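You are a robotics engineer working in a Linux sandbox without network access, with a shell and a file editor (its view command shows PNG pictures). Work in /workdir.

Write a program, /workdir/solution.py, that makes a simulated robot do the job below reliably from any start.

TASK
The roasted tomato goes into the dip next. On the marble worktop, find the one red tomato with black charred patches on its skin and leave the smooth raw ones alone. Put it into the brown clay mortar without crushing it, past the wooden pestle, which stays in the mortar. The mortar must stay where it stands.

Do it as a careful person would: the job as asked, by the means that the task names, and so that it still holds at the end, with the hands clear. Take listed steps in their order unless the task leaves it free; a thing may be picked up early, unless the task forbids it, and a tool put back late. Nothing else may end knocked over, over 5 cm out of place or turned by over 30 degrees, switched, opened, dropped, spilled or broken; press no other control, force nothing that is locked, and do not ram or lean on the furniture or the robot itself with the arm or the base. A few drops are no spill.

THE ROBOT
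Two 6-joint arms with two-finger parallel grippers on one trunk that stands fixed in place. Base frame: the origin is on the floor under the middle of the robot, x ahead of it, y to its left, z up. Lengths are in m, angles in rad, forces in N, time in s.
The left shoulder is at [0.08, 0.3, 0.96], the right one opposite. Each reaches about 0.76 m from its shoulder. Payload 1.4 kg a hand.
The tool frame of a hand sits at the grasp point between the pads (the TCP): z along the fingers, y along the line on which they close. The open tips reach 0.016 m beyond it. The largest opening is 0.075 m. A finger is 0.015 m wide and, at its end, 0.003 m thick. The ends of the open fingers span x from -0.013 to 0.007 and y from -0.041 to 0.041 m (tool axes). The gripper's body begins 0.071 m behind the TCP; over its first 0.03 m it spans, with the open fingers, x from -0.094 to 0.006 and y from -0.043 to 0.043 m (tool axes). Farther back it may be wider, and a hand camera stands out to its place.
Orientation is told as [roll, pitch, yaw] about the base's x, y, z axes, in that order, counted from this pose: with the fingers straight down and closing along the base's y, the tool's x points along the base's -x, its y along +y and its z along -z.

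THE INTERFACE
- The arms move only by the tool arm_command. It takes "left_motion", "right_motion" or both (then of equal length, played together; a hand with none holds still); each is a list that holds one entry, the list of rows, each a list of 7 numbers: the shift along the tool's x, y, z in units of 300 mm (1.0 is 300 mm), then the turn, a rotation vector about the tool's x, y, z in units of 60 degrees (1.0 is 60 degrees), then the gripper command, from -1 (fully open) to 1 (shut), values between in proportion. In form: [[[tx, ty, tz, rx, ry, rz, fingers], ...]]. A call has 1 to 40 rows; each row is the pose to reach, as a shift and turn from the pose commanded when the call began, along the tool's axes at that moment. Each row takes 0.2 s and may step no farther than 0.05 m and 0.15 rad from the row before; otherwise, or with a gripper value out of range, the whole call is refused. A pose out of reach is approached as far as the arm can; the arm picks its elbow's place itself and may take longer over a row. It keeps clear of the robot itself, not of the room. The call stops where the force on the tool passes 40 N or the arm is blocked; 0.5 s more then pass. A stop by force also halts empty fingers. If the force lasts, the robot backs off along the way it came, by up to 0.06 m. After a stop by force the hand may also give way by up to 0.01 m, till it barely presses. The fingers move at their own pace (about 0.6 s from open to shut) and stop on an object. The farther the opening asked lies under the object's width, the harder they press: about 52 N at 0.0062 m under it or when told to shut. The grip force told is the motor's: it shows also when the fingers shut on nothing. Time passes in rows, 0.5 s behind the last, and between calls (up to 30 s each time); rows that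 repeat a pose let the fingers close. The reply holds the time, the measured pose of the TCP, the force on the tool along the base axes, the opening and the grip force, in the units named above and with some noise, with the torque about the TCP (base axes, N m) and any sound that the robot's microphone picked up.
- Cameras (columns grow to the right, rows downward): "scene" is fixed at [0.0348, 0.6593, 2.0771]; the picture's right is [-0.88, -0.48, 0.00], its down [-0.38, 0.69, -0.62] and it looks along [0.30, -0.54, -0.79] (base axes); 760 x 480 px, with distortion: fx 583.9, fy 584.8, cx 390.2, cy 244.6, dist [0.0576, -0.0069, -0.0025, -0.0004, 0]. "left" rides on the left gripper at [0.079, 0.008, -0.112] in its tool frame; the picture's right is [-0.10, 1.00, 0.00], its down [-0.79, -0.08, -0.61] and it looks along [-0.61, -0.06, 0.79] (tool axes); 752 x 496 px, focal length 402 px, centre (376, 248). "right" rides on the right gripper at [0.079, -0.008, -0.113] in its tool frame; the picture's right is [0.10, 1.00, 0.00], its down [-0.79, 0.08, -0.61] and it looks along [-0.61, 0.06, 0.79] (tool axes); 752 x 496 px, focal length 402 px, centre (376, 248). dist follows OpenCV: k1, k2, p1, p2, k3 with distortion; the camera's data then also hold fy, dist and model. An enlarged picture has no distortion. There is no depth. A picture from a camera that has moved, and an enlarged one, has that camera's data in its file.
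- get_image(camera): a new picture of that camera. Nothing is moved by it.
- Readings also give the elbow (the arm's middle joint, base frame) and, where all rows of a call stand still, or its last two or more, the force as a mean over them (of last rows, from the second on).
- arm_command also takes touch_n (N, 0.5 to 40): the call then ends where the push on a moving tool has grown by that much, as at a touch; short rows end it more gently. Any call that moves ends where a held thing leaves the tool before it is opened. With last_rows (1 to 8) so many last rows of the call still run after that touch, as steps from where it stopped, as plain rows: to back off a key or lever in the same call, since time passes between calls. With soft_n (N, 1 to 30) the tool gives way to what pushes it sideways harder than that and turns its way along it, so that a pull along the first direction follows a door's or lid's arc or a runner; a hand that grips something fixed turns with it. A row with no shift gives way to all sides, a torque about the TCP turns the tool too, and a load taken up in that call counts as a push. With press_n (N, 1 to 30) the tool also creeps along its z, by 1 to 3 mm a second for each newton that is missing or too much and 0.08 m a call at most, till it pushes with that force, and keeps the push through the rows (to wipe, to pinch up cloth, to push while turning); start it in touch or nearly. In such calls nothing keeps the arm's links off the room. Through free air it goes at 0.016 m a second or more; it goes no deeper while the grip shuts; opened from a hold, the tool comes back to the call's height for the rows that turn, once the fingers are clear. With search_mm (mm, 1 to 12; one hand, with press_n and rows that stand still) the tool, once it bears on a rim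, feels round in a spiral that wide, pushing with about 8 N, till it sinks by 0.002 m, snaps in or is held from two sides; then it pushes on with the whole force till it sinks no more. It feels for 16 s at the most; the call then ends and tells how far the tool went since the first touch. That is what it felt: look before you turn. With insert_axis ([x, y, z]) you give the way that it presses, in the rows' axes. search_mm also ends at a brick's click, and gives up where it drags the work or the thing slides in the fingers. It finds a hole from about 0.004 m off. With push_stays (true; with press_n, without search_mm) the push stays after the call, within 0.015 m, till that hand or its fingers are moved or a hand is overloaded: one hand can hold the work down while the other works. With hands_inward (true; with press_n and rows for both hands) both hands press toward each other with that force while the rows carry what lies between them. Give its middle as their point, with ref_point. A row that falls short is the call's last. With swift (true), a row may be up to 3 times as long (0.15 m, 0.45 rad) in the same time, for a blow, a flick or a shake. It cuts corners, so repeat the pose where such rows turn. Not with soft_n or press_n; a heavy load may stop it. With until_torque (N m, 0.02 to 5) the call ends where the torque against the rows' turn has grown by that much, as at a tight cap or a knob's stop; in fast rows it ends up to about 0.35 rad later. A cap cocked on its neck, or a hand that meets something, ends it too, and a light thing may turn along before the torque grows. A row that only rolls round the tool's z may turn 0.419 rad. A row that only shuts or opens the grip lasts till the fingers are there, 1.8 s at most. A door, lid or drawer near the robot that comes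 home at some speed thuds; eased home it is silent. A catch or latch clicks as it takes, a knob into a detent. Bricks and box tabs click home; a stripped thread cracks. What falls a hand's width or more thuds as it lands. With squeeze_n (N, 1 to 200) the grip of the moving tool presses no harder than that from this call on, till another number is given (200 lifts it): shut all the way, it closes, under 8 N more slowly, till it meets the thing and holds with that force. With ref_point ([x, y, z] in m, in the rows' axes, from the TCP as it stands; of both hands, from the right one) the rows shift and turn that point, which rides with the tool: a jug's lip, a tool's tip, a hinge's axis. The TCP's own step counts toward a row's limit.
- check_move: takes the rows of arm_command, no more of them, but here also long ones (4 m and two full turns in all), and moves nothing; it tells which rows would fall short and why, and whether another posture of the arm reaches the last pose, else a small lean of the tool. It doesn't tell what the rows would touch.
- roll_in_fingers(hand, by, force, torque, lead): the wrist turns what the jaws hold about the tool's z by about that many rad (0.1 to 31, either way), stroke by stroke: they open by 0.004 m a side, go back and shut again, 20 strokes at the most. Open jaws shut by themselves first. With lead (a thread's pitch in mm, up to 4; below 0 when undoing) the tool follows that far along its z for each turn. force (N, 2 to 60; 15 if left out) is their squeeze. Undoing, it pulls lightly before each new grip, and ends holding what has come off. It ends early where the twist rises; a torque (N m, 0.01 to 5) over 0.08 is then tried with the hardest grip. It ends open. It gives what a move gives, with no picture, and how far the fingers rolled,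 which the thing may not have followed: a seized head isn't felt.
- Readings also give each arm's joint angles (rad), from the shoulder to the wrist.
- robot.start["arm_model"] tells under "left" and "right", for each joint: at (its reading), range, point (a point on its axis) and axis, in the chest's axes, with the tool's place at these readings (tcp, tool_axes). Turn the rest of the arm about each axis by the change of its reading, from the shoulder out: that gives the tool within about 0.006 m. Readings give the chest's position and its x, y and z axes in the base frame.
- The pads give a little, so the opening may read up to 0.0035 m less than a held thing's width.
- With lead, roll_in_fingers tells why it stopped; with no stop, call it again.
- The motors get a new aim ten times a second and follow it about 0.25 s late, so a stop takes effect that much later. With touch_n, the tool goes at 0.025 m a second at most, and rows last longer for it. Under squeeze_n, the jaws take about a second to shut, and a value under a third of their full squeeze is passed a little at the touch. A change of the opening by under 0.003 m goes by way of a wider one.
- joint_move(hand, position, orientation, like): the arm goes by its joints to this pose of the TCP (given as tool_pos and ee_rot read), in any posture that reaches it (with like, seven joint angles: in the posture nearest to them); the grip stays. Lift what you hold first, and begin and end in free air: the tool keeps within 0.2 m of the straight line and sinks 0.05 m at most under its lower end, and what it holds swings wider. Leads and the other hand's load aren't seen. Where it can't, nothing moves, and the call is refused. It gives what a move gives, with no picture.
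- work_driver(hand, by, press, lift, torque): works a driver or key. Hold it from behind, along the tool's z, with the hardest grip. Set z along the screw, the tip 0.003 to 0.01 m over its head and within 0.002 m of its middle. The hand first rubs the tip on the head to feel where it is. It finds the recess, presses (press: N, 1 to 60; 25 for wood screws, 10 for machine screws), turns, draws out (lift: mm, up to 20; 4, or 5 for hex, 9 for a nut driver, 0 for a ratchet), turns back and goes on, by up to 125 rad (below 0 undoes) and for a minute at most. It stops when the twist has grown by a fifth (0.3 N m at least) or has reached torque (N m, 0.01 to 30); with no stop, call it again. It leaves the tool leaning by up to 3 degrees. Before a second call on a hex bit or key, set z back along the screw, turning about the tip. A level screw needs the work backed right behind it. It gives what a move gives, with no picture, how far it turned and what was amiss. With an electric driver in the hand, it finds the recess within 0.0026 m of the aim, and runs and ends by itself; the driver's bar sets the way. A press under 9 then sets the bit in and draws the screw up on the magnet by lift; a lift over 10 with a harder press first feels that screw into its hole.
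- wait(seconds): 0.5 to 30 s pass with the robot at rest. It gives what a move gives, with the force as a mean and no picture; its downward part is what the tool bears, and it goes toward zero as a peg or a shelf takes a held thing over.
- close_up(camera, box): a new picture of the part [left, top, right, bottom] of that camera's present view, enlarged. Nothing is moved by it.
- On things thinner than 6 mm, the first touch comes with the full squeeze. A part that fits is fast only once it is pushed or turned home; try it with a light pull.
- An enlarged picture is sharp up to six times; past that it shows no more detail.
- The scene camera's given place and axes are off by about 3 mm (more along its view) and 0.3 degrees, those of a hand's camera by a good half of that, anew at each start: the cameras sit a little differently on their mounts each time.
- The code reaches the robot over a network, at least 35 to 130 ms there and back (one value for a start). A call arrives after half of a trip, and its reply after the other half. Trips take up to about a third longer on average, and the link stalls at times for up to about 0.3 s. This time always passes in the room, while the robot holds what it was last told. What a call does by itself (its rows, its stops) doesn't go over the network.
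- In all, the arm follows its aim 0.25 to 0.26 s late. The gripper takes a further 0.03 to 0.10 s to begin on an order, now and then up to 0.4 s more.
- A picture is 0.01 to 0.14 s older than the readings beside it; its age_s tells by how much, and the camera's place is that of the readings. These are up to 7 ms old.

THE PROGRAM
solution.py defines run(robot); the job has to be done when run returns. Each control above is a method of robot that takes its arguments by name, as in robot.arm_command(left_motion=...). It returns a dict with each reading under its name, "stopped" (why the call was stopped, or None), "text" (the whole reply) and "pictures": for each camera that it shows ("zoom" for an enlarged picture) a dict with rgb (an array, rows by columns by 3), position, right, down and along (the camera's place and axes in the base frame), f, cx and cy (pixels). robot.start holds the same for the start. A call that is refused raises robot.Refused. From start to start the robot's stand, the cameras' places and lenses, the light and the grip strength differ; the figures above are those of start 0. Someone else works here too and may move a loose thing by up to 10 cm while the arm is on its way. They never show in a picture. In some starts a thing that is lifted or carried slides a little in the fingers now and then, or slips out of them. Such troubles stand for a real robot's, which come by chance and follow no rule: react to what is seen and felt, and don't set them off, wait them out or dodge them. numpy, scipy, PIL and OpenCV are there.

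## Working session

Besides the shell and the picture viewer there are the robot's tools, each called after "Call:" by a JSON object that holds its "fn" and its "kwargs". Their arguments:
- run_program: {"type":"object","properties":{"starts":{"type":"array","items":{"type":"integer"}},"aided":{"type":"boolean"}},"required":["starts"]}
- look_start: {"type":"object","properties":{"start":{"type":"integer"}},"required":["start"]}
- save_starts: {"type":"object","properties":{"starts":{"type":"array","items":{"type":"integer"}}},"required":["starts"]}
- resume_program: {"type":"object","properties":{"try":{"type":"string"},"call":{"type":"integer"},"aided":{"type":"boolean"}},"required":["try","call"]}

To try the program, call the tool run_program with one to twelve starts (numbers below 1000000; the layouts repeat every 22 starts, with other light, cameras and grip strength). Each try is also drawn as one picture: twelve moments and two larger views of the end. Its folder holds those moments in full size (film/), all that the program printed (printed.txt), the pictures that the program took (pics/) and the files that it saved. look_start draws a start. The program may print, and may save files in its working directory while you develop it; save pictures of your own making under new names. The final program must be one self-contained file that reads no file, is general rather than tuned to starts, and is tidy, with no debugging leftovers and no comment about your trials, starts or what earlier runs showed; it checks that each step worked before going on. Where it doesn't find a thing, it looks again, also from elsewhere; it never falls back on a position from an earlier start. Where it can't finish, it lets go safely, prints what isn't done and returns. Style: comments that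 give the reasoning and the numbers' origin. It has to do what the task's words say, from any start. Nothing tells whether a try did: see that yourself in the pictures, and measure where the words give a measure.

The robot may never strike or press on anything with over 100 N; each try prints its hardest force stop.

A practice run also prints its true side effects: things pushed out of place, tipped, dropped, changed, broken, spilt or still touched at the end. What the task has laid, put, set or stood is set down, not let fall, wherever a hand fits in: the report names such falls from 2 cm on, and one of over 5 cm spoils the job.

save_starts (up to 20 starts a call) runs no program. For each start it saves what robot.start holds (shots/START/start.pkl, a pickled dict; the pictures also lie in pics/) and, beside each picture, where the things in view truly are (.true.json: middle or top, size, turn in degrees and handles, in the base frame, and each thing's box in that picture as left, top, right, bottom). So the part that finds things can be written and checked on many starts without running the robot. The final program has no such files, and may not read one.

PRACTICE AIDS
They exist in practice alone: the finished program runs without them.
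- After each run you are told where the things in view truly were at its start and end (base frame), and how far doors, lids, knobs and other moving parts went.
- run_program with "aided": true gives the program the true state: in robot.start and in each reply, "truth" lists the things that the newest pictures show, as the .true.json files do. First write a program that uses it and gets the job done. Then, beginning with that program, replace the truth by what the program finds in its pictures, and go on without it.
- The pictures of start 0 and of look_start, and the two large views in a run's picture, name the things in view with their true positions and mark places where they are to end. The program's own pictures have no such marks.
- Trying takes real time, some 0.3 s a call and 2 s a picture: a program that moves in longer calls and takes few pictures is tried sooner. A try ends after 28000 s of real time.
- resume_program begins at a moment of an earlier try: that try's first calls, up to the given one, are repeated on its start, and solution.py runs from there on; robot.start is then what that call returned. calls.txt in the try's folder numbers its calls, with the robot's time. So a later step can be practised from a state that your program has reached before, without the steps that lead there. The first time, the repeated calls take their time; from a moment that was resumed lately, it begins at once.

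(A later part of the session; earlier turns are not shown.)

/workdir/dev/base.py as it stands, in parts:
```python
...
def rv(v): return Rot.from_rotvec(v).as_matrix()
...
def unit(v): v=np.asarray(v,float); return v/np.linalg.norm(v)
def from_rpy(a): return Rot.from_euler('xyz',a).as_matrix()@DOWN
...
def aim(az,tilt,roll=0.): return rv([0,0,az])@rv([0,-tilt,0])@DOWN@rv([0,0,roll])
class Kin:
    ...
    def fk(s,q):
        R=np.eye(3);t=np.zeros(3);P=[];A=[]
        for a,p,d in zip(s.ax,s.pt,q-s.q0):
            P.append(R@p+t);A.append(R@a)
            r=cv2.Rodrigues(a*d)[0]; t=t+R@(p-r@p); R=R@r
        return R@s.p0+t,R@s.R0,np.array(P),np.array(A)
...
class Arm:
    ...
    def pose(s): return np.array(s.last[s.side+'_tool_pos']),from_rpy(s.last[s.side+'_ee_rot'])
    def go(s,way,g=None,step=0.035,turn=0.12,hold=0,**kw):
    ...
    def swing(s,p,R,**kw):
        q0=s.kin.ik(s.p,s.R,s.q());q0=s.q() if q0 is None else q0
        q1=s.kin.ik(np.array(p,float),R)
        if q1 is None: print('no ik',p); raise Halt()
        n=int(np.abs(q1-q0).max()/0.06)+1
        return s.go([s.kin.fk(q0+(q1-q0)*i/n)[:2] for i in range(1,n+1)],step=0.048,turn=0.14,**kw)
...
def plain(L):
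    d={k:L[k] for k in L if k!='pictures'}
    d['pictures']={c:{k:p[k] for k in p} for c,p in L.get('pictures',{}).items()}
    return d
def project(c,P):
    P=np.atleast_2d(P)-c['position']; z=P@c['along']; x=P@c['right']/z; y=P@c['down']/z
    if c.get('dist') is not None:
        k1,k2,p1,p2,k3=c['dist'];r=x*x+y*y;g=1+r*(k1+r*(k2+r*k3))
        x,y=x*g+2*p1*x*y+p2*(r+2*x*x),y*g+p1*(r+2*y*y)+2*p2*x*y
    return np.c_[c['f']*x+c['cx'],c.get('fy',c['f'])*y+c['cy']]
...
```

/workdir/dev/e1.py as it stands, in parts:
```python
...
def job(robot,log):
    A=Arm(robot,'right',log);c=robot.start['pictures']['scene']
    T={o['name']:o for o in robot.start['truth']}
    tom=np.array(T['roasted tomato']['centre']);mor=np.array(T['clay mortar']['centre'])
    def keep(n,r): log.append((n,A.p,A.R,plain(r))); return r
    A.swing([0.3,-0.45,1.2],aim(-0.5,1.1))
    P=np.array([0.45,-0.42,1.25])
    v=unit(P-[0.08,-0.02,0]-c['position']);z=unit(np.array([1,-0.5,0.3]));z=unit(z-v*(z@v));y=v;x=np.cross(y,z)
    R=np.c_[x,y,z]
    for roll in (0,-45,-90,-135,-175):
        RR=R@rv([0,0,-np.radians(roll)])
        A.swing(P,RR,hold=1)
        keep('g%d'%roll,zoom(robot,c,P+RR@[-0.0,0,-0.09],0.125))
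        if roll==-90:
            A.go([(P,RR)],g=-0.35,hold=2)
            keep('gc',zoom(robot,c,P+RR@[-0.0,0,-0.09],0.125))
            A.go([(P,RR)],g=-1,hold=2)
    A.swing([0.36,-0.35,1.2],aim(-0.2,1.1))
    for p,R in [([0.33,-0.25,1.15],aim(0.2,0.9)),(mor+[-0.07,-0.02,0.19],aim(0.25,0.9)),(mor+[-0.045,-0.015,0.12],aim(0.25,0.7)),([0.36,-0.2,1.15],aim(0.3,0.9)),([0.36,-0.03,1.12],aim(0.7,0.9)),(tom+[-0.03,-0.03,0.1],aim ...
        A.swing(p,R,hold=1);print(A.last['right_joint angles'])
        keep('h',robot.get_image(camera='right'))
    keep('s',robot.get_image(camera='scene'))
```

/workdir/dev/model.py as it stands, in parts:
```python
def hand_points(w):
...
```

View /workdir/view/a.png

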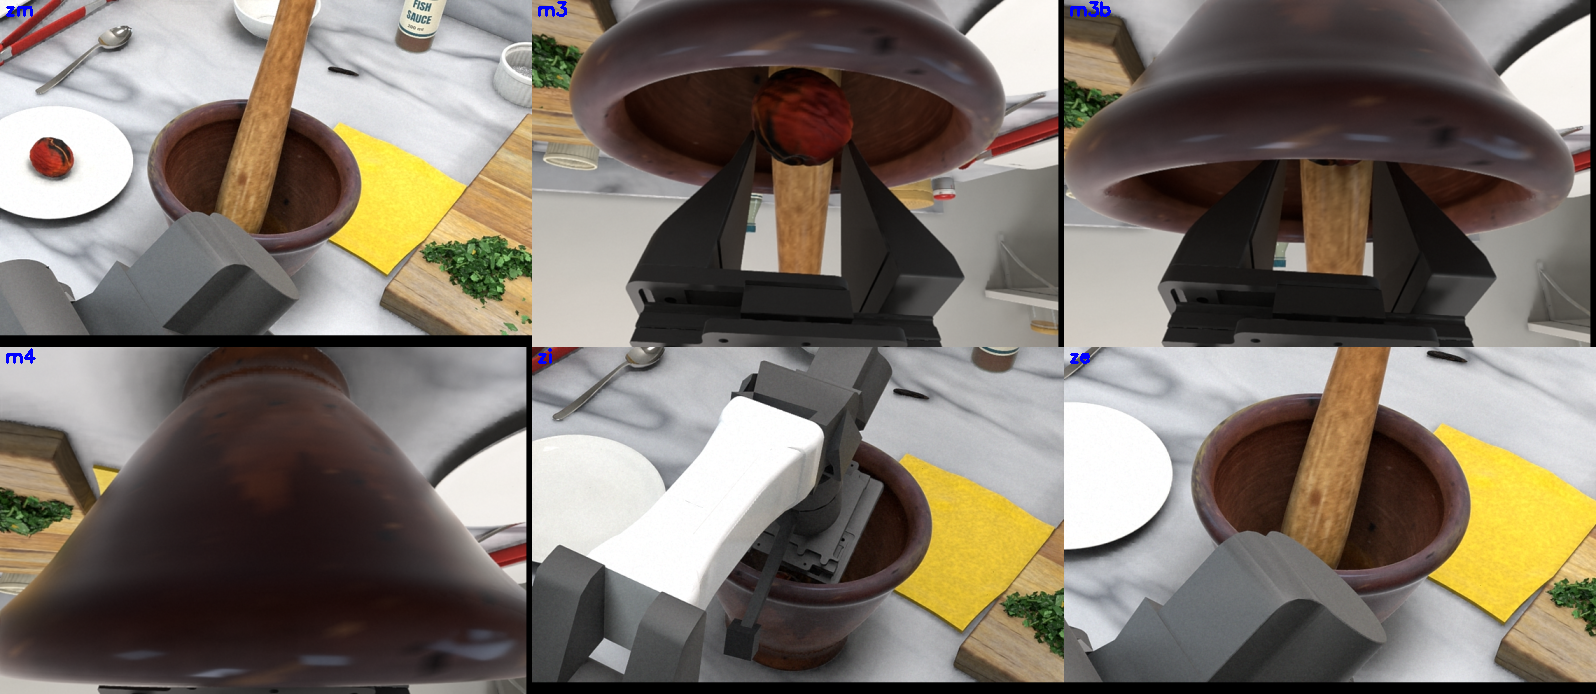

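```bash
cd /workdir; cat > dev/e3.py <<'E'
def run(robot):
    log=[]
    try: job(robot,log)
    except Halt: pass
    pickle.dump(log,open('log.pkl','wb'))
def job(robot,log):
    A=Arm(robot,'right',log);c=robot.start['pictures']['scene']
    sq={583.9:200,405.9:20,487.8:12,403.0:3}[c['f']]
    T={o['name']:np.array(o['centre']) for o in robot.start['truth']}
    def keep(n,r):
        log.append((n,A.p,A.R,plain(r)))
        for o in r['truth']:
            T[o['name']]=np.array(o['centre'])
            if o['name']=='roasted tomato' and n in('t2','t3','t4','t5'): builtins.print(sq,n,o['centre'],o['size'],o['yaw'],[(k,o[k]) for k in o if k not in('name','centre','size','yaw','tilt','foot_top_z')],((o['centre']-A.pose()[0])@A.pose()[1]*1000).round(),A.last['right_grip_width'],A.last['right_gripper_force'],A.last['right_wrist_force'])
        return r
    hand=lambda n: keep(n,robot.get_image(camera='right'))
    azi=lambda p: np.arctan2(p[1]+0.3,p[0]-0.06)
    if A.p[2]<1: A.go([([0.3,-0.3,1.03],aim(0,0.15))])
    A.swing([0.3,-0.25,1.08],aim(0.2,0.7))
    t=T['roasted tomato'];R=aim(azi(t),0.8)
    A.swing(t-R[:,2]*0.16+[0,0,0.03],R)
    A.swing(t-R[:,2]*0.09,R,hold=1);hand('t0')
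    t=T['roasted tomato'];R=aim(azi(t),0.8)
    A.go([(t-R[:,2]*0.05,R)],hold=1);hand('t1')
    t=T['roasted tomato'];goal=t-R@[-0.006,0,0.004]
    A.go([(goal,R)],step=0.012,hold=1)
    A.go([(A.p+goal-A.pose()[0],R)],step=0.012,hold=1);hand('t2')
    A.go([(A.p,R)],g=1,hold=6,squeeze_n=sq);hand('t3');p=A.p
    A.go([(A.p+[0,0,0.04],R)],step=0.015,hold=10);hand('t4')
    A.go([(p,R)],step=0.01,hold=1)
    A.go([(p,R)],g=-1,hold=2);hand('t5')
import builtins
def print(*a):
    with open('out.txt','a') as f: builtins.print(*a,file=f)
E
cat dev/base.py dev/e3.py > solution.py
```

```text
(no output)
```

Call:
{"fn": "run_program", "kwargs": {"starts": [0,9,25,28], "aided": true}}

```text
start 0: the program ran to its end; ended at 22 s after 17 calls; force stops 0; side effects: roasted tomato broken; picture: runs/007_start0/film.png
truly, at the start (base frame, m): roasted tomato middle [0.55, 0.059, 0.925], turned -90.0 degrees; clay mortar middle [0.57, -0.2, 0.981], turned -90.0 degrees; top drawer middle [0.597, -0.4, 0.779], slid to 0.0 (shut 0.0, open 0.475); side plate middle [0.55, 0.06, 0.91], turned -90.0 degrees; wooden pestle middle [0.629, -0.173, 1.058], turned -168.0 degrees; kitchen scale tare button middle [0.684, 0.36, 0.919], slid to -0.0 (shut 0.0, open 0.002); second drawer middle [0.597, -0.4, 0.635], slid to 0.0 (shut 0.0, open 0.475); left cupboard door middle [0.399, 0.199, 0.51], turned to 0.0 degrees (shut 0.0, open 108.0)
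truly, at the end (base frame, m): roasted tomato middle [0.549, 0.061, 0.925], turned -92.0 degrees; clay mortar middle [0.57, -0.2, 0.981], turned -90.0 degrees; side plate middle [0.55, 0.06, 0.91], turned -90.0 degrees; spoon middle [0.74, 0.175, 0.909], turned -2.0 degrees; wooden pestle middle [0.629, -0.173, 1.058], turned -168.0 degrees; tongs middle [0.786, 0.285, 0.915], turned 2.0 degrees; kitchen scale tare button middle [0.684, 0.36, 0.919], slid to -0.0 (shut 0.0, open 0.002); yellow cloth middle [0.767, -0.248, 0.903], its own corners [[0.674, -0.155, 0.903], [0.668, -0.332, 0.903], [0.855, -0.338, 0.906], [0.86, -0.162, 0.903]], 100% lying open; left cupboard door middle [0.399, 0.199, 0.51], turned to 0.0 degrees (shut 0.0, open 108.0); kitchen scale middle [0.77, 0.415, 0.909], turned -90.0 degrees; dip bowl middle [0.98, 0.02, 0.927], turned -90.0 degrees; burnt chilli middle [0.962, -0.109, 0.903], turned -66.0 degrees
truly, parts that move: top drawer slides from 0 (shut) to 475 (open) mm: 0 at the start, 0 to 0 on the way, 0 at the end; kitchen scale tare button slides from 0 (shut) to 2 (open) mm: -0 at the start, -0 to -0 on the way, -0 at the end; second drawer slides from 0 (shut) to 475 (open) mm: 0 at the start, 0 to 0 on the way, 0 at the end; left cupboard door turns from 0 (shut) to 108 (open) degrees: 0 at the start, 0 to 0 on the way, 0 at the end
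200 t2 [0.55, 0.059, 0.925] [0.058, 0.048, 0.038] -90.0 [] [-3.  1.  4.] 0.075 0.0 [-9.0, -6.3, -1.7]
200 t3 [0.551, 0.061, 0.926] [0.058, 0.048, 0.038] -90.0 [] [-3.  2.  4.] 0.0256 46.3 [3.1, 3.3, 0.4]
200 t4 [0.548, 0.059, 0.956] [0.058, 0.048, 0.038] -92.0 [] [-2.  2.  4.] 0.0226 43.6 [-4.4, -3.3, -2.3]
200 t5 [0.549, 0.061, 0.925] [0.058, 0.048, 0.038] -92.0 [] [0. 2. 3.] 0.0747 0.1 [-1.3, -0.8, 0.1]

start 9: the program ran to its end; ended at 24 s after 17 calls; force stops 0; side effects: roasted tomato broken; tomato plate is still touched; picture: runs/007_start9/film.png
truly, at the start (base frame, m): roasted tomato middle [0.55, 0.059, 0.925], turned -90.0 degrees; clay mortar middle [0.57, -0.2, 0.981], turned -90.0 degrees; top drawer middle [0.597, -0.4, 0.779], slid to 0.0 (shut 0.0, open 0.475); side plate middle [0.55, 0.06, 0.91], turned -90.0 degrees; wooden pestle middle [0.629, -0.173, 1.058], turned -168.0 degrees; kitchen scale tare button middle [0.684, 0.36, 0.919], slid to -0.0 (shut 0.0, open 0.002); second drawer middle [0.597, -0.4, 0.635], slid to 0.0 (shut 0.0, open 0.475); left cupboard door middle [0.399, 0.199, 0.51], turned to 0.0 degrees (shut 0.0, open 108.0)
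truly, at the end (base frame, m): roasted tomato middle [0.583, 0.051, 0.925], turned -91.0 degrees; clay mortar middle [0.57, -0.2, 0.981], turned -90.0 degrees; side plate middle [0.55, 0.06, 0.91], turned -90.0 degrees; spoon middle [0.74, 0.175, 0.909], turned -2.0 degrees; wooden pestle middle [0.629, -0.173, 1.058], turned -168.0 degrees; tongs middle [0.786, 0.285, 0.915], turned 2.0 degrees; kitchen scale tare button middle [0.684, 0.36, 0.919], slid to -0.0 (shut 0.0, open 0.002); yellow cloth middle [0.767, -0.248, 0.903], its own corners [[0.674, -0.155, 0.903], [0.668, -0.332, 0.903], [0.855, -0.338, 0.906], [0.86, -0.162, 0.903]], 100% lying open; left cupboard door middle [0.399, 0.199, 0.51], turned to 0.0 degrees (shut 0.0, open 108.0); dip bowl middle [0.98, 0.02, 0.927], turned -90.0 degrees; burnt chilli middle [0.962, -0.109, 0.903], turned -66.0 degrees; kitchen scale middle [0.77, 0.415, 0.909], turned -90.0 degrees
truly, parts that move: top drawer slides from 0 (shut) to 475 (open) mm: 0 at the start, 0 to 0 on the way, 0 at the end; kitchen scale tare button slides from 0 (shut) to 2 (open) mm: -0 at the start, -0 to -0 on the way, -0 at the end; second drawer slides from 0 (shut) to 475 (open) mm: 0 at the start, 0 to 0 on the way, 0 at the end; left cupboard door turns from 0 (shut) to 108 (open) degrees: 0 at the start, 0 to 0 on the way, 0 at the end
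20 t2 [0.579, 0.05, 0.925] [0.058, 0.048, 0.038] -91.0 [] [-3. -0.  6.] 0.075 0.0 [-1.7, -0.9, 0.6]
20 t3 [0.579, 0.05, 0.925] [0.058, 0.048, 0.038] -91.0 [] [-2.  0.  5.] 0.0459 17.0 [-1.0, 0.3, 1.5]
20 t4 [0.578, 0.048, 0.96] [0.058, 0.048, 0.038] -91.0 [] [-2. -0.  4.] 0.0459 16.7 [-7.4, -5.5, -2.5]
20 t5 [0.583, 0.051, 0.925] [0.058, 0.048, 0.038] -91.0 [] [-1. -2.  5.] 0.075 0.0 [-0.1, 0.4, -0.5]

start 25: the program ran to its end; ended at 22 s after 17 calls; force stops 0; side effects: none; picture: runs/007_start25/film.png
truly, at the start (base frame, m): roasted tomato middle [0.55, 0.059, 0.925], turned -90.0 degrees; clay mortar middle [0.57, -0.2, 0.981], turned -90.0 degrees; top drawer middle [0.597, -0.4, 0.779], slid to 0.0 (shut 0.0, open 0.475); side plate middle [0.55, 0.06, 0.91], turned -90.0 degrees; wooden pestle middle [0.629, -0.173, 1.058], turned -168.0 degrees; kitchen scale tare button middle [0.684, 0.36, 0.919], slid to -0.0 (shut 0.0, open 0.002); second drawer middle [0.597, -0.4, 0.635], slid to 0.0 (shut 0.0, open 0.475); left cupboard door middle [0.399, 0.199, 0.51], turned to 0.0 degrees (shut 0.0, open 108.0)
truly, at the end (base frame, m): roasted tomato middle [0.517, 0.057, 0.925], turned -94.0 degrees; clay mortar middle [0.57, -0.2, 0.981], turned -90.0 degrees; side plate middle [0.55, 0.06, 0.91], turned -90.0 degrees; wooden pestle middle [0.629, -0.173, 1.058], turned -168.0 degrees; spoon middle [0.74, 0.175, 0.909], turned -2.0 degrees; kitchen scale tare button middle [0.684, 0.36, 0.919], slid to -0.0 (shut 0.0, open 0.002); tongs middle [0.786, 0.285, 0.915], turned 2.0 degrees; yellow cloth middle [0.767, -0.248, 0.903], its own corners [[0.674, -0.155, 0.903], [0.668, -0.332, 0.903], [0.855, -0.338, 0.906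], [0.86, -0.162, 0.903]], 100% lying open; left cupboard door middle [0.399, 0.199, 0.51], turned to 0.0 degrees (shut 0.0, open 108.0)
truly, parts that move: top drawer slides from 0 (shut) to 475 (open) mm: 0 at the start, 0 to 0 on the way, 0 at the end; kitchen scale tare button slides from 0 (shut) to 2 (open) mm: -0 at the start, -0 to -0 on the way, -0 at the end; second drawer slides from 0 (shut) to 475 (open) mm: 0 at the start, 0 to 0 on the way, 0 at the end; left cupboard door turns from 0 (shut) to 108 (open) degrees: 0 at the start, 0 to 0 on the way, 0 at the end
12 t2 [0.521, 0.051, 0.925] [0.058, 0.048, 0.038] -91.0 [] [-6. -0.  3.] 0.0751 0.0 [0.9, 0.1, 2.0]
12 t3 [0.518, 0.056, 0.925] [0.058, 0.048, 0.038] -94.0 [] [-7.  6.  3.] 0.0488 9.6 [-0.1, -1.9, 1.1]
12 t4 [0.515, 0.055, 0.943] [0.058, 0.048, 0.038] -94.0 [] [-7.  7.  4.] 0.0488 9.5 [0.3, -0.9, -2.2]
12 t5 [0.517, 0.057, 0.925] [0.058, 0.048, 0.038] -94.0 [] [-7.  6.  3.] 0.0751 0.1 [-0.8, -0.2, 1.5]

start 28: the program ran to its end; ended at 23 s after 17 calls; force stops 0; side effects: none; picture: runs/007_start28/film.png
truly, at the start (base frame, m): roasted tomato middle [0.55, 0.059, 0.925], turned -90.0 degrees; clay mortar middle [0.57, -0.2, 0.981], turned -90.0 degrees; top drawer middle [0.597, -0.4, 0.779], slid to 0.0 (shut 0.0, open 0.475); side plate middle [0.55, 0.06, 0.91], turned -90.0 degrees; wooden pestle middle [0.629, -0.173, 1.058], turned -168.0 degrees; kitchen scale tare button middle [0.684, 0.36, 0.919], slid to -0.0 (shut 0.0, open 0.002); second drawer middle [0.597, -0.4, 0.635], slid to 0.0 (shut 0.0, open 0.475); left cupboard door middle [0.399, 0.199, 0.51], turned to 0.0 degrees (shut 0.0, open 108.0)
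truly, at the end (base frame, m): roasted tomato middle [0.548, 0.061, 0.925], turned -91.0 degrees; clay mortar middle [0.57, -0.2, 0.981], turned -90.0 degrees; side plate middle [0.55, 0.06, 0.91], turned -90.0 degrees; spoon middle [0.74, 0.175, 0.909], turned -2.0 degrees; wooden pestle middle [0.629, -0.173, 1.058], turned -168.0 degrees; tongs middle [0.786, 0.285, 0.915], turned 2.0 degrees; kitchen scale tare button middle [0.684, 0.36, 0.919], slid to -0.0 (shut 0.0, open 0.002); yellow cloth middle [0.767, -0.248, 0.903], its own corners [[0.674, -0.155, 0.903], [0.668, -0.332, 0.903], [0.855, -0.338, 0.906], [0.86, -0.162, 0.903]], 100% lying open; left cupboard door middle [0.399, 0.199, 0.51], turned to 0.0 degrees (shut 0.0, open 108.0); kitchen scale middle [0.77, 0.415, 0.909], turned -90.0 degrees; dip bowl middle [0.98, 0.02, 0.927], turned -90.0 degrees
truly, parts that move: top drawer slides from 0 (shut) to 475 (open) mm: 0 at the start, 0 to 0 on the way, 0 at the end; kitchen scale tare button slides from 0 (shut) to 2 (open) mm: -0 at the start, -0 to -0 on the way, -0 at the end; second drawer slides from 0 (shut) to 475 (open) mm: 0 at the start, 0 to 0 on the way, 0 at the end; left cupboard door turns from 0 (shut) to 108 (open) degrees: 0 at the start, 0 to 0 on the way, 0 at the end
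3 t2 [0.55, 0.059, 0.925] [0.058, 0.048, 0.038] -90.0 [] [-7. -0.  4.] 0.075 0.0 [-3.3, -2.7, -1.0]
3 t3 [0.549, 0.061, 0.925] [0.058, 0.048, 0.038] -91.0 [] [-3.  3.  3.] 0.0515 2.8 [-1.1, -0.1, 1.4]
3 t4 [0.547, 0.06, 0.955] [0.058, 0.048, 0.038] -91.0 [] [-3.  2.  4.] 0.0515 2.8 [-2.6, -2.4, -3.2]
3 t5 [0.548, 0.061, 0.925] [0.058, 0.048, 0.038] -91.0 [] [-4.  2.  3.] 0.0745 0.1 [2.2, 1.1, 1.5]
```

```bash
cd /workdir/dev; cat > cal.py <<'E'
from base import *
import glob,copy
from scipy.ndimage import map_coordinates
np.set_printoptions(suppress=True,precision=1,linewidth=200)
exec(open('model.py').read())
class View:
    def __init__(s,c):
        s.c={k:c[k] for k in c if k!='rgb'};s.raw=c['rgb'];a=cv2.GaussianBlur(c['rgb'].astype(np.float32),(0,0),1.0)
        lo=a.min(2);w=np.median(a[lo>=np.percentile(lo,75)],0);s.rgb=a/w
        s.G=np.log(s.rgb[...,1]+.15);s.B=np.log(s.rgb[...,2]+.1);s.mask=np.zeros(lo.shape,np.uint8)
        s.W=(s.rgb[...,1]-s.rgb[...,2])
    def moved(s,x,about):
        v=copy.copy(s);c=v.c=dict(s.c);R=rv([x[3],x[4],x[5]]);c['position']=about+x[:3]+R@(c['position']-about)
        for k in('right','down','along'): c[k]=R@c[k]
        return v
def pest(sh,m):
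    a=np.array([m[0]+sh[5],m[1]+sh[6],0.96]);b=np.array([m[0]+sh[7],m[1]+sh[8],1.06]);return a,b-a
PZ=[-.1,.3,.6,1.,1.6,2.2]
def outline(C,m,sh):
    Rm,a,h,r0,r1=sh[:5];ph=np.linspace(0,2*np.pi,72,endpoint=False);e=np.c_[np.cos(ph),np.sin(ph),0*ph];U=np.array([0,0,1.])
    c=np.r_[m,h]+Rm*e;v=c-C;vr=(v*e).sum(1);vz=v[:,2];d=np.hypot(vr,vz);vr,vz=vr/d,vz/d;k=a/d;s=np.sqrt(1-k*k)
    P=[];N=[];K=[]
    for sg in(1,-1):
        n=(-k*vr-sg*s*vz)[:,None]*e+(-k*vz+sg*s*vr)[:,None]*U;P.append(c+a*n);N.append(n);K+=[0 if sg>0 else 1]*72
    z=np.linspace(0.95,1.025,10);sl=(r1-r0)/0.07;r=r0+sl*(z-0.955);D=np.hypot(*(C[:2]-m));pc=np.arctan2(C[1]-m[1],C[0]-m[0])
    for sg in(1,-1):
        p=pc+sg*np.arccos(np.clip((r-sl*(z-C[2]))/D,-1,1));e=np.c_[np.cos(p),np.sin(p),0*p]
        P.append(np.r_[m,0]+r[:,None]*e+z[:,None]*U);N.append((e-sl*U)/np.hypot(1,sl));K+=[2]*10
    a,d=pest(sh,m);t=np.linspace(-.1,2.2,24);c=a+t[:,None]*d;rad=np.interp(t,PZ,sh[9:15]);u=unit(d)
    w=(C-a)-u*((C-a)@u);D=np.linalg.norm(w);w/=D;k=rad/D
    for sg in(1,-1):
        n=k[:,None]*w+sg*np.sqrt(1-k*k)[:,None]*np.cross(u,w);P.append(c+rad[:,None]*n);N.append(n);K+=[3]*24
    return np.vstack(P),np.vstack(N),np.array(K)
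def valid(v,P,N,K,m,sh):
    C=v.c['position'];Q=P+0.003*N;d=Q-C;d/=np.linalg.norm(d,axis=1)[:,None];T=np.linspace(-.25,.25,126)
    S=Q[:,None]+T[None,:,None]*d[:,None];r=np.hypot(S[...,0]-m[0],S[...,1]-m[1]);z=S[...,2]
    rim=np.hypot(r-sh[0],z-sh[2])<sh[1];ro=np.maximum(.056,sh[3]+(sh[4]-sh[3])/.07*(z-.955));body=(r<ro)&(z>.9)&(z<sh[2])
    a,u=pest(sh,m);u=unit(u);t=np.clip((S-a)@u,0,.26);pe=np.linalg.norm(S-a-t[...,None]*u,axis=2)<.031
    ok=np.where(K==3,~((rim|(body&(r>ro-.012)))&(T<0)).any(1),np.where(K==1,(body&(T>0.03)).any(1)&(N[:,2]>.5),~(rim|body).any(1))&~pe.any(1))
    uv=project(v.c,P);H,W=v.G.shape;ok&=(uv[:,0]>5)&(uv[:,0]<W-6)&(uv[:,1]>5)&(uv[:,1]<H-6)&((P-C)@v.c['along']>.02)
    ij=np.clip(uv,0,[W-1,H-1]).astype(int);return ok&(v.mask[ij[:,1],ij[:,0]]==0)
def match(v,m,sh,L):
    P,N,K=outline(v.c['position'],m,sh);ok=valid(v,P,N,K,m,sh);uv=project(v.c,P);n=project(v.c,P+.001*N)-uv;n/=np.linalg.norm(n,axis=1)[:,None]
    k=max(2,L//5);s=np.arange(-L-k,L+k+1);S=uv[:,None]+s[None,:,None]*n[:,None]
    g=lambda im: map_coordinates(im,[S[...,1],S[...,0]],order=1,mode='nearest')
    pr=np.where((K==3)[:,None],-g(v.W)*4,np.where((K==1)[:,None],-g(v.B),g(v.G)))
    ker=np.r_[np.ones(k),0,-np.ones(k)]/k;st=np.array([np.convolve(p,ker,'valid') for p in pr]);i=st.argmax(1)
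    ok&=st.max(1)>.15
    return uv+(i-L)[:,None]*n,n,ok,K
def handmask(v,p,R,w,held):
    H=hand_points(w);H=H[(H[:,2]>-0.1)]
    for part in (H[(H[:,1]>w/2-1e-4)&(H[:,2]>-.071)],H[(H[:,1]<-w/2+1e-4)&(H[:,2]>-.071)],H[H[:,2]<-.05]):
        cv2.fillConvexPoly(v.mask,cv2.convexHull(project(v.c,p+part@R.T).astype(np.int32)),1)
    if held: cv2.circle(v.mask,tuple(project(v.c,p)[0].astype(int).tolist()),85,1,-1)
    v.mask=cv2.dilate(v.mask,np.ones((21,21)))
sh=np.array([.094,.0105,1.052,.063,.088,0.008,.016,.06,.027,.024,.027,.026,.023,.02,.016])
D=[]
for f in sorted(glob.glob('../runs/00[56]_*/log.pkl')):
    for n,p,R,r in pickle.load(open(f,'rb')):
        if n=='move': pm,Rm,w=np.array(r['right_tool_pos']),from_rpy(r['right_ee_rot']),r['right_grip_width']
        if n=='zm': m=np.array([o for o in r['truth'] if o['name']=='clay mortar'][0]['centre'][:2])
        if n in('zm','m0','m1','m2','m3','m3b'):
            v=View(list(r['pictures'].values())[0]);v.rgb=None
            if n!='zm': handmask(v,pm,Rm,w,n!='m0')
            sig=np.array([.008]*3+[.06,.06,.02]) if n!='zm' else np.array([.005]*3+[.004]*3)
            D.append(dict(f=f.split('/')[2][9:],n=n,v=v,m=m,x=np.zeros(6),sig=sig,ab=pm if n!='zm' else np.r_[m,1.05]))
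def res(d,x,sh):
    v=d['v'].moved(x,d['ab']);P=outline(v.c['position'],d['m'],sh)[0];return ((project(v.c,P)-d['e'])*d['nn']).sum(1)[d['ok']]
for it,L in enumerate((50,35,25,16,12,12,8,8,6,6,5,5)):
    A=np.eye(len(sh))/.01**2;b=np.zeros(len(sh))
    for g,t in(([1,1,0],.1045),([0,1,1],1.061)):
        g=np.r_[g,np.zeros(len(sh)-3)];A+=np.outer(g,g)*1e13;b+=g*(t-g@sh)*1e13
    for d in D:
        d['e'],d['nn'],d['ok'],d['K']=match(d['v'].moved(d['x'],d['ab']),d['m'],sh,L if d['n']!='zm' else min(L,16))
        for j in range(3):
            r=res(d,d['x'],sh);J=np.array([(res(d,d['x']+e*1e-5,sh)-r)/1e-5 for e in np.eye(6)]).T;w=1/(1+(r/(L/4))**2)/max(4,L/2)**2
            H=J.T@(J*w[:,None])+np.diag(d['sig']**-2.);d['x']-=np.linalg.solve(H,J.T@(w*r)+d['x']/d['sig']**2)
        r=d['r']=res(d,d['x'],sh);d['sd']=np.sqrt(np.diag(np.linalg.inv(H)))
        if it>3:
            S=np.array([(res(d,d['x'],sh+e*1e-5)-r)/1e-5 for e in np.eye(len(sh))]).T;B=S.T@(J*w[:,None])
            A+=S.T@(S*w[:,None])-B@np.linalg.solve(H,B.T);b-=S.T@(w*r)
    if 3<it<11: sh=sh+np.linalg.solve(A,b)
print(sh*1000)
for d in D:
    if d['n']!='zm': print(d['f'],d['n'],d['x'][:3]*1e3,np.degrees(d['x'][3:]),d['ok'].sum(),'%.1f'%np.median(abs(d['r'])))
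ims=[]
for d in D[15:21]:
    im=d['v'].raw[:,:,::-1].copy();v=d['v'].moved(d['x'],d['ab']);uv=project(v.c,outline(v.c['position'],d['m'],sh)[0])
    for u,e in zip(uv[d['ok']],d['e'][d['ok']]): cv2.circle(im,tuple(np.round(u).astype(int).tolist()),2,(0,255,0),-1)
    ims.append(cv2.resize(im,(532,340),interpolation=cv2.INTER_AREA));print(d['n'],d['sd'][:3]*1e3,np.degrees(d['sd'][3:]))
cv2.imwrite('../view/a.png',np.vstack([np.hstack(ims[:3]),np.hstack(ims[3:])]))
E
time python3 cal.py
```

```text
[  96.1    8.4 1052.6   69.    93.3    7.7   12.2   59.6   27.3   24.9   26.7   25.5   23.    18.5   15.7]
4 m0 [-0.9 -1.9 -1.8] [0.5 2.6 0.4] 79 0.2
4 m1 [-2.2  1.6 -6.4] [0.7 1.1 0.3] 56 0.7
4 m2 [-1.1 -0.6 -2. ] [0.7 2.6 0.1] 55 0.2
4 m3 [-1.1 -1.4 -0.7] [ 0.8  2.7 -0. ] 53 0.9
6 m0 [-1.7  0.6  6. ] [-1.1 -1.1  0. ] 85 0.1
6 m1 [-2.8  0.5  3.6] [-0.7 -2.2  0.1] 69 0.5
6 m2 [-1.7  0.6  6.1] [-1.1 -1.   0.1] 58 0.1
6 m3 [-0.9  2.4  5.2] [-1.2 -1.3  0.2] 51 0.9
8 m0 [-1.9 -1.6 -4.9] [0.  3.8 0.2] 82 0.1
8 m1 [-2.1  0.6 -9.7] [0.6 2.4 0.3] 57 0.9
8 m2 [-2.2 -0.3 -5.1] [0.  3.8 0.1] 57 0.1
8 m3 [-2.6 -1.7 -3.9] [-0.1  4.  -0.1] 48 1.0
0 m0 [-1.  -1.3  4.4] [-0.5 -0.7 -0.5] 81 0.2
0 m1 [-1.1 -1.3  1.9] [-0.3 -1.9 -0.4] 70 0.9
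0 m2 [-1.   0.8  4.7] [-0.8 -0.6 -0.3] 60 0.8
0 m3 [-0.   1.5  2.9] [-0.9 -1.1  0. ] 47 0.8
0 m3b [1.3 2.2 2.4] [-1.  -1.6 -0.3] 39 0.8
12 m0 [ 0.3  0.5 -3.9] [-0.5  3.2  0.2] 78 0.1
12 m1 [-0.8  2.5 -8.6] [-0.   1.4  0.3] 57 0.9
12 m2 [ 0.2  1.8 -4.3] [-0.4  3.2  0.1] 56 0.1
12 m3 [-0.3  1.9 -3.7] [-0.5  3.4 -0. ] 47 1.0
12 m3b [-0.3  1.2 -3. ] [-0.4  3.2  0.1] 39 0.9
14 m0 [-1.5 -1.6  1.7] [ 3.4  1.3 -1.8] 81 1.3
14 m1 [-1.9 -4.7 -1.2] [ 4.4  0.1 -0.4] 68 0.9
14 m2 [-1.4 -2.8  1.8] [ 3.2  1.4 -0.2] 56 0.9
14 m3 [-1.8 -1.8  1.2] [2.9 1.2 0. ] 53 1.0
14 m3b [-1.9 -1.2  0.7] [2.7 1.2 0.1] 40 1.0
2 m0 [ 0.9 -0.9  1.9] [-0.4  0.2  0.6] 80 0.2
2 m1 [-0.9  2.1 -0.1] [ 0.  -1.   0.3] 68 0.3
2 m2 [0.7 0.8 2.1] [-0.2  0.4  0.3] 60 0.5
2 m3 [ 1.  -0.6  1.3] [-0.1  0.5  0.1] 54 0.9
2 m3b [1.9 0.1 0.2] [ 0.  -0.1  0. ] 38 0.7
25 m0 [-0.3  1.1 11.5] [ 2.8 -3.2  1.4] 91 0.1
25 m1 [-1.7  5.9 10.4] [ 3.4 -4.4  0.3] 68 0.8
25 m2 [-0.3  2.8 11.4] [ 3.1 -3.1  0.4] 59 0.8
25 m3 [0.4 1.7 8.1] [ 3.3 -3.3  0.1] 50 0.9
25 m3b [2.3 1.2 6.1] [ 3.7 -3.9  0.1] 36 0.9
29 m0 [ 4.4 -1.7 -7.1] [-0.9  3.4  1.7] 76 1.1
29 m1 [  3.4   5.4 -10.8] [-0.7  1.8  0.4] 59 1.0
29 m2 [ 4.1  0.3 -7. ] [-0.6  3.5  0.2] 56 0.9
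29 m3 [ 3.6 -0.9 -6.4] [-0.2  3.5  0. ] 51 1.0
29 m3b [ 4.2 -2.6 -6.2] [0.1 2.9 0. ] 38 0.7
38 m0 [-4.1  7.  14.1] [ 1.6 -4.6 -0. ] 76 0.1
9 m0 [-3.6 -0.7  3.5] [ 2.5  1.  -0.6] 89 0.1
9 m1 [-4.3  0.7  1.4] [ 2.9 -0.1 -0. ] 70 0.4
9 m2 [-3.9  0.4  3.5] [ 2.5  1.  -0.2] 62 0.8
9 m3 [-3.   0.5  3. ] [ 2.4  1.  -0. ] 49 0.9
9 m3b [-1.4  0.5  2.3] [ 2.5  0.4 -0. ] 34 0.6
zm [1.5 2.4 3. ] [0.2 0.2 0.2]
m0 [0.6 1.4 0.8] [0.4 0.5 0.6]
m1 [1.7 2.4 1.3] [0.4 0.6 0.9]
m2 [0.6 1.2 0.8] [0.4 0.5 0.8]
m3 [0.4 0.5 0.4] [0.3 0.5 1.1]
m3b [0.5 0.5 0.3] [0.3 0.3 0.9]
real	0m15.080s
user	0m14.730s
sys	0m0.452s
```

View /workdir/view/a.png

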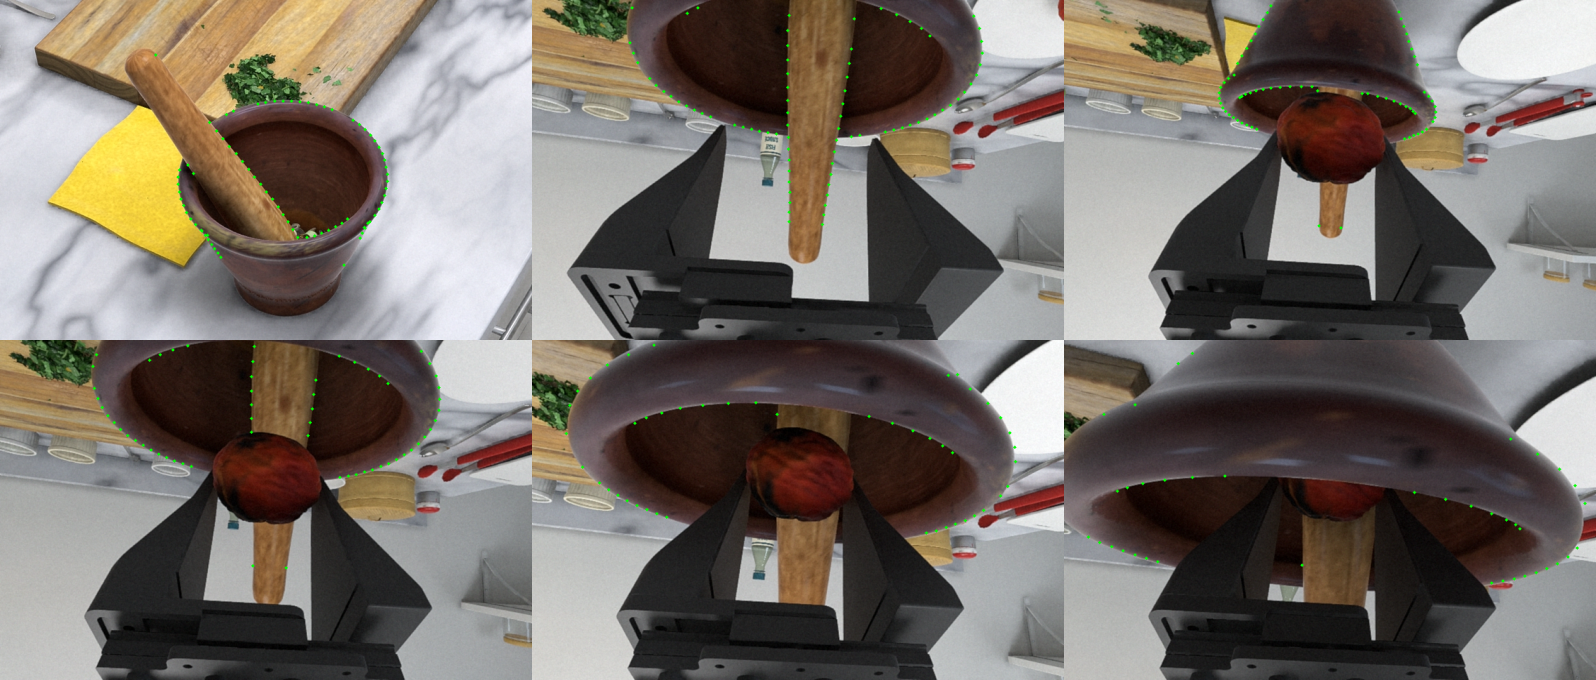

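```bash
cd /workdir/dev; sed -i 's/for g,t in((\[1,1,0\],.1045),(\[0,1,1\],1.061)):/for g,t in(([0,1,1],1.0615),):/' cal.py; python3 cal.py | head -1; python3 - <<'E'
from base import *
import glob
ims=[];E=[]
for f in sorted(glob.glob('../runs/00[56]_*/log.pkl')):
    s=f.split('start')[1].split('/')[0];K=Kin(pickle.load(open(f'../shots/{s}/start.pkl','rb')),'right')
    for n,p,R,r in pickle.load(open(f,'rb')):
        if n=='move': E.append(K.fk(np.array(r['right_joint angles'])[K.use])[0]-r['right_tool_pos'])
        if (n,s) in [('ze','0'),('ze','2'),('ze','12'),('ze','29'),('ze','9'),('ze','14'),('m5','4'),('m2','12'),('t1','29'),('t2','38'),('s','38'),('s','29')]:
            c=list(r['pictures'].values())[0];a=cv2.GaussianBlur(c['rgb'].astype(np.float32),(0,0),1.0)
            lo=a.min(2);w=np.median(a[lo>=np.percentile(lo,75)],0);a/=w;R_,G,B=a.transpose(2,0,1)
            red=(R_+.03)/(G+.03);im=c['rgb'][:,:,::-1].copy()
            im[(red>2.0)]=(255,100,0);im[(red>2.4)]=(0,200,0);im[red>2.9]=(0,255,255)
            im=cv2.resize(im,(400,256),interpolation=cv2.INTER_AREA);cv2.putText(im,n+' '+s,(5,15),0,.5,(255,0,0),1);ims.append(im)
print(np.abs(E).max(0),np.std(E,0))
cv2.imwrite('../view/a.png',np.vstack([np.hstack(ims[i:i+4]) for i in (0,4,8)]))
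E
```

```text
[  96.3    8.4 1053.1   68.9   93.2    7.4   12.2   59.4   27.2   24.9   26.7   25.5   23.1   18.6   15.8]
[0.00078907 0.00098786 0.00104305] [0.00024329 0.00029019 0.00038596]
```

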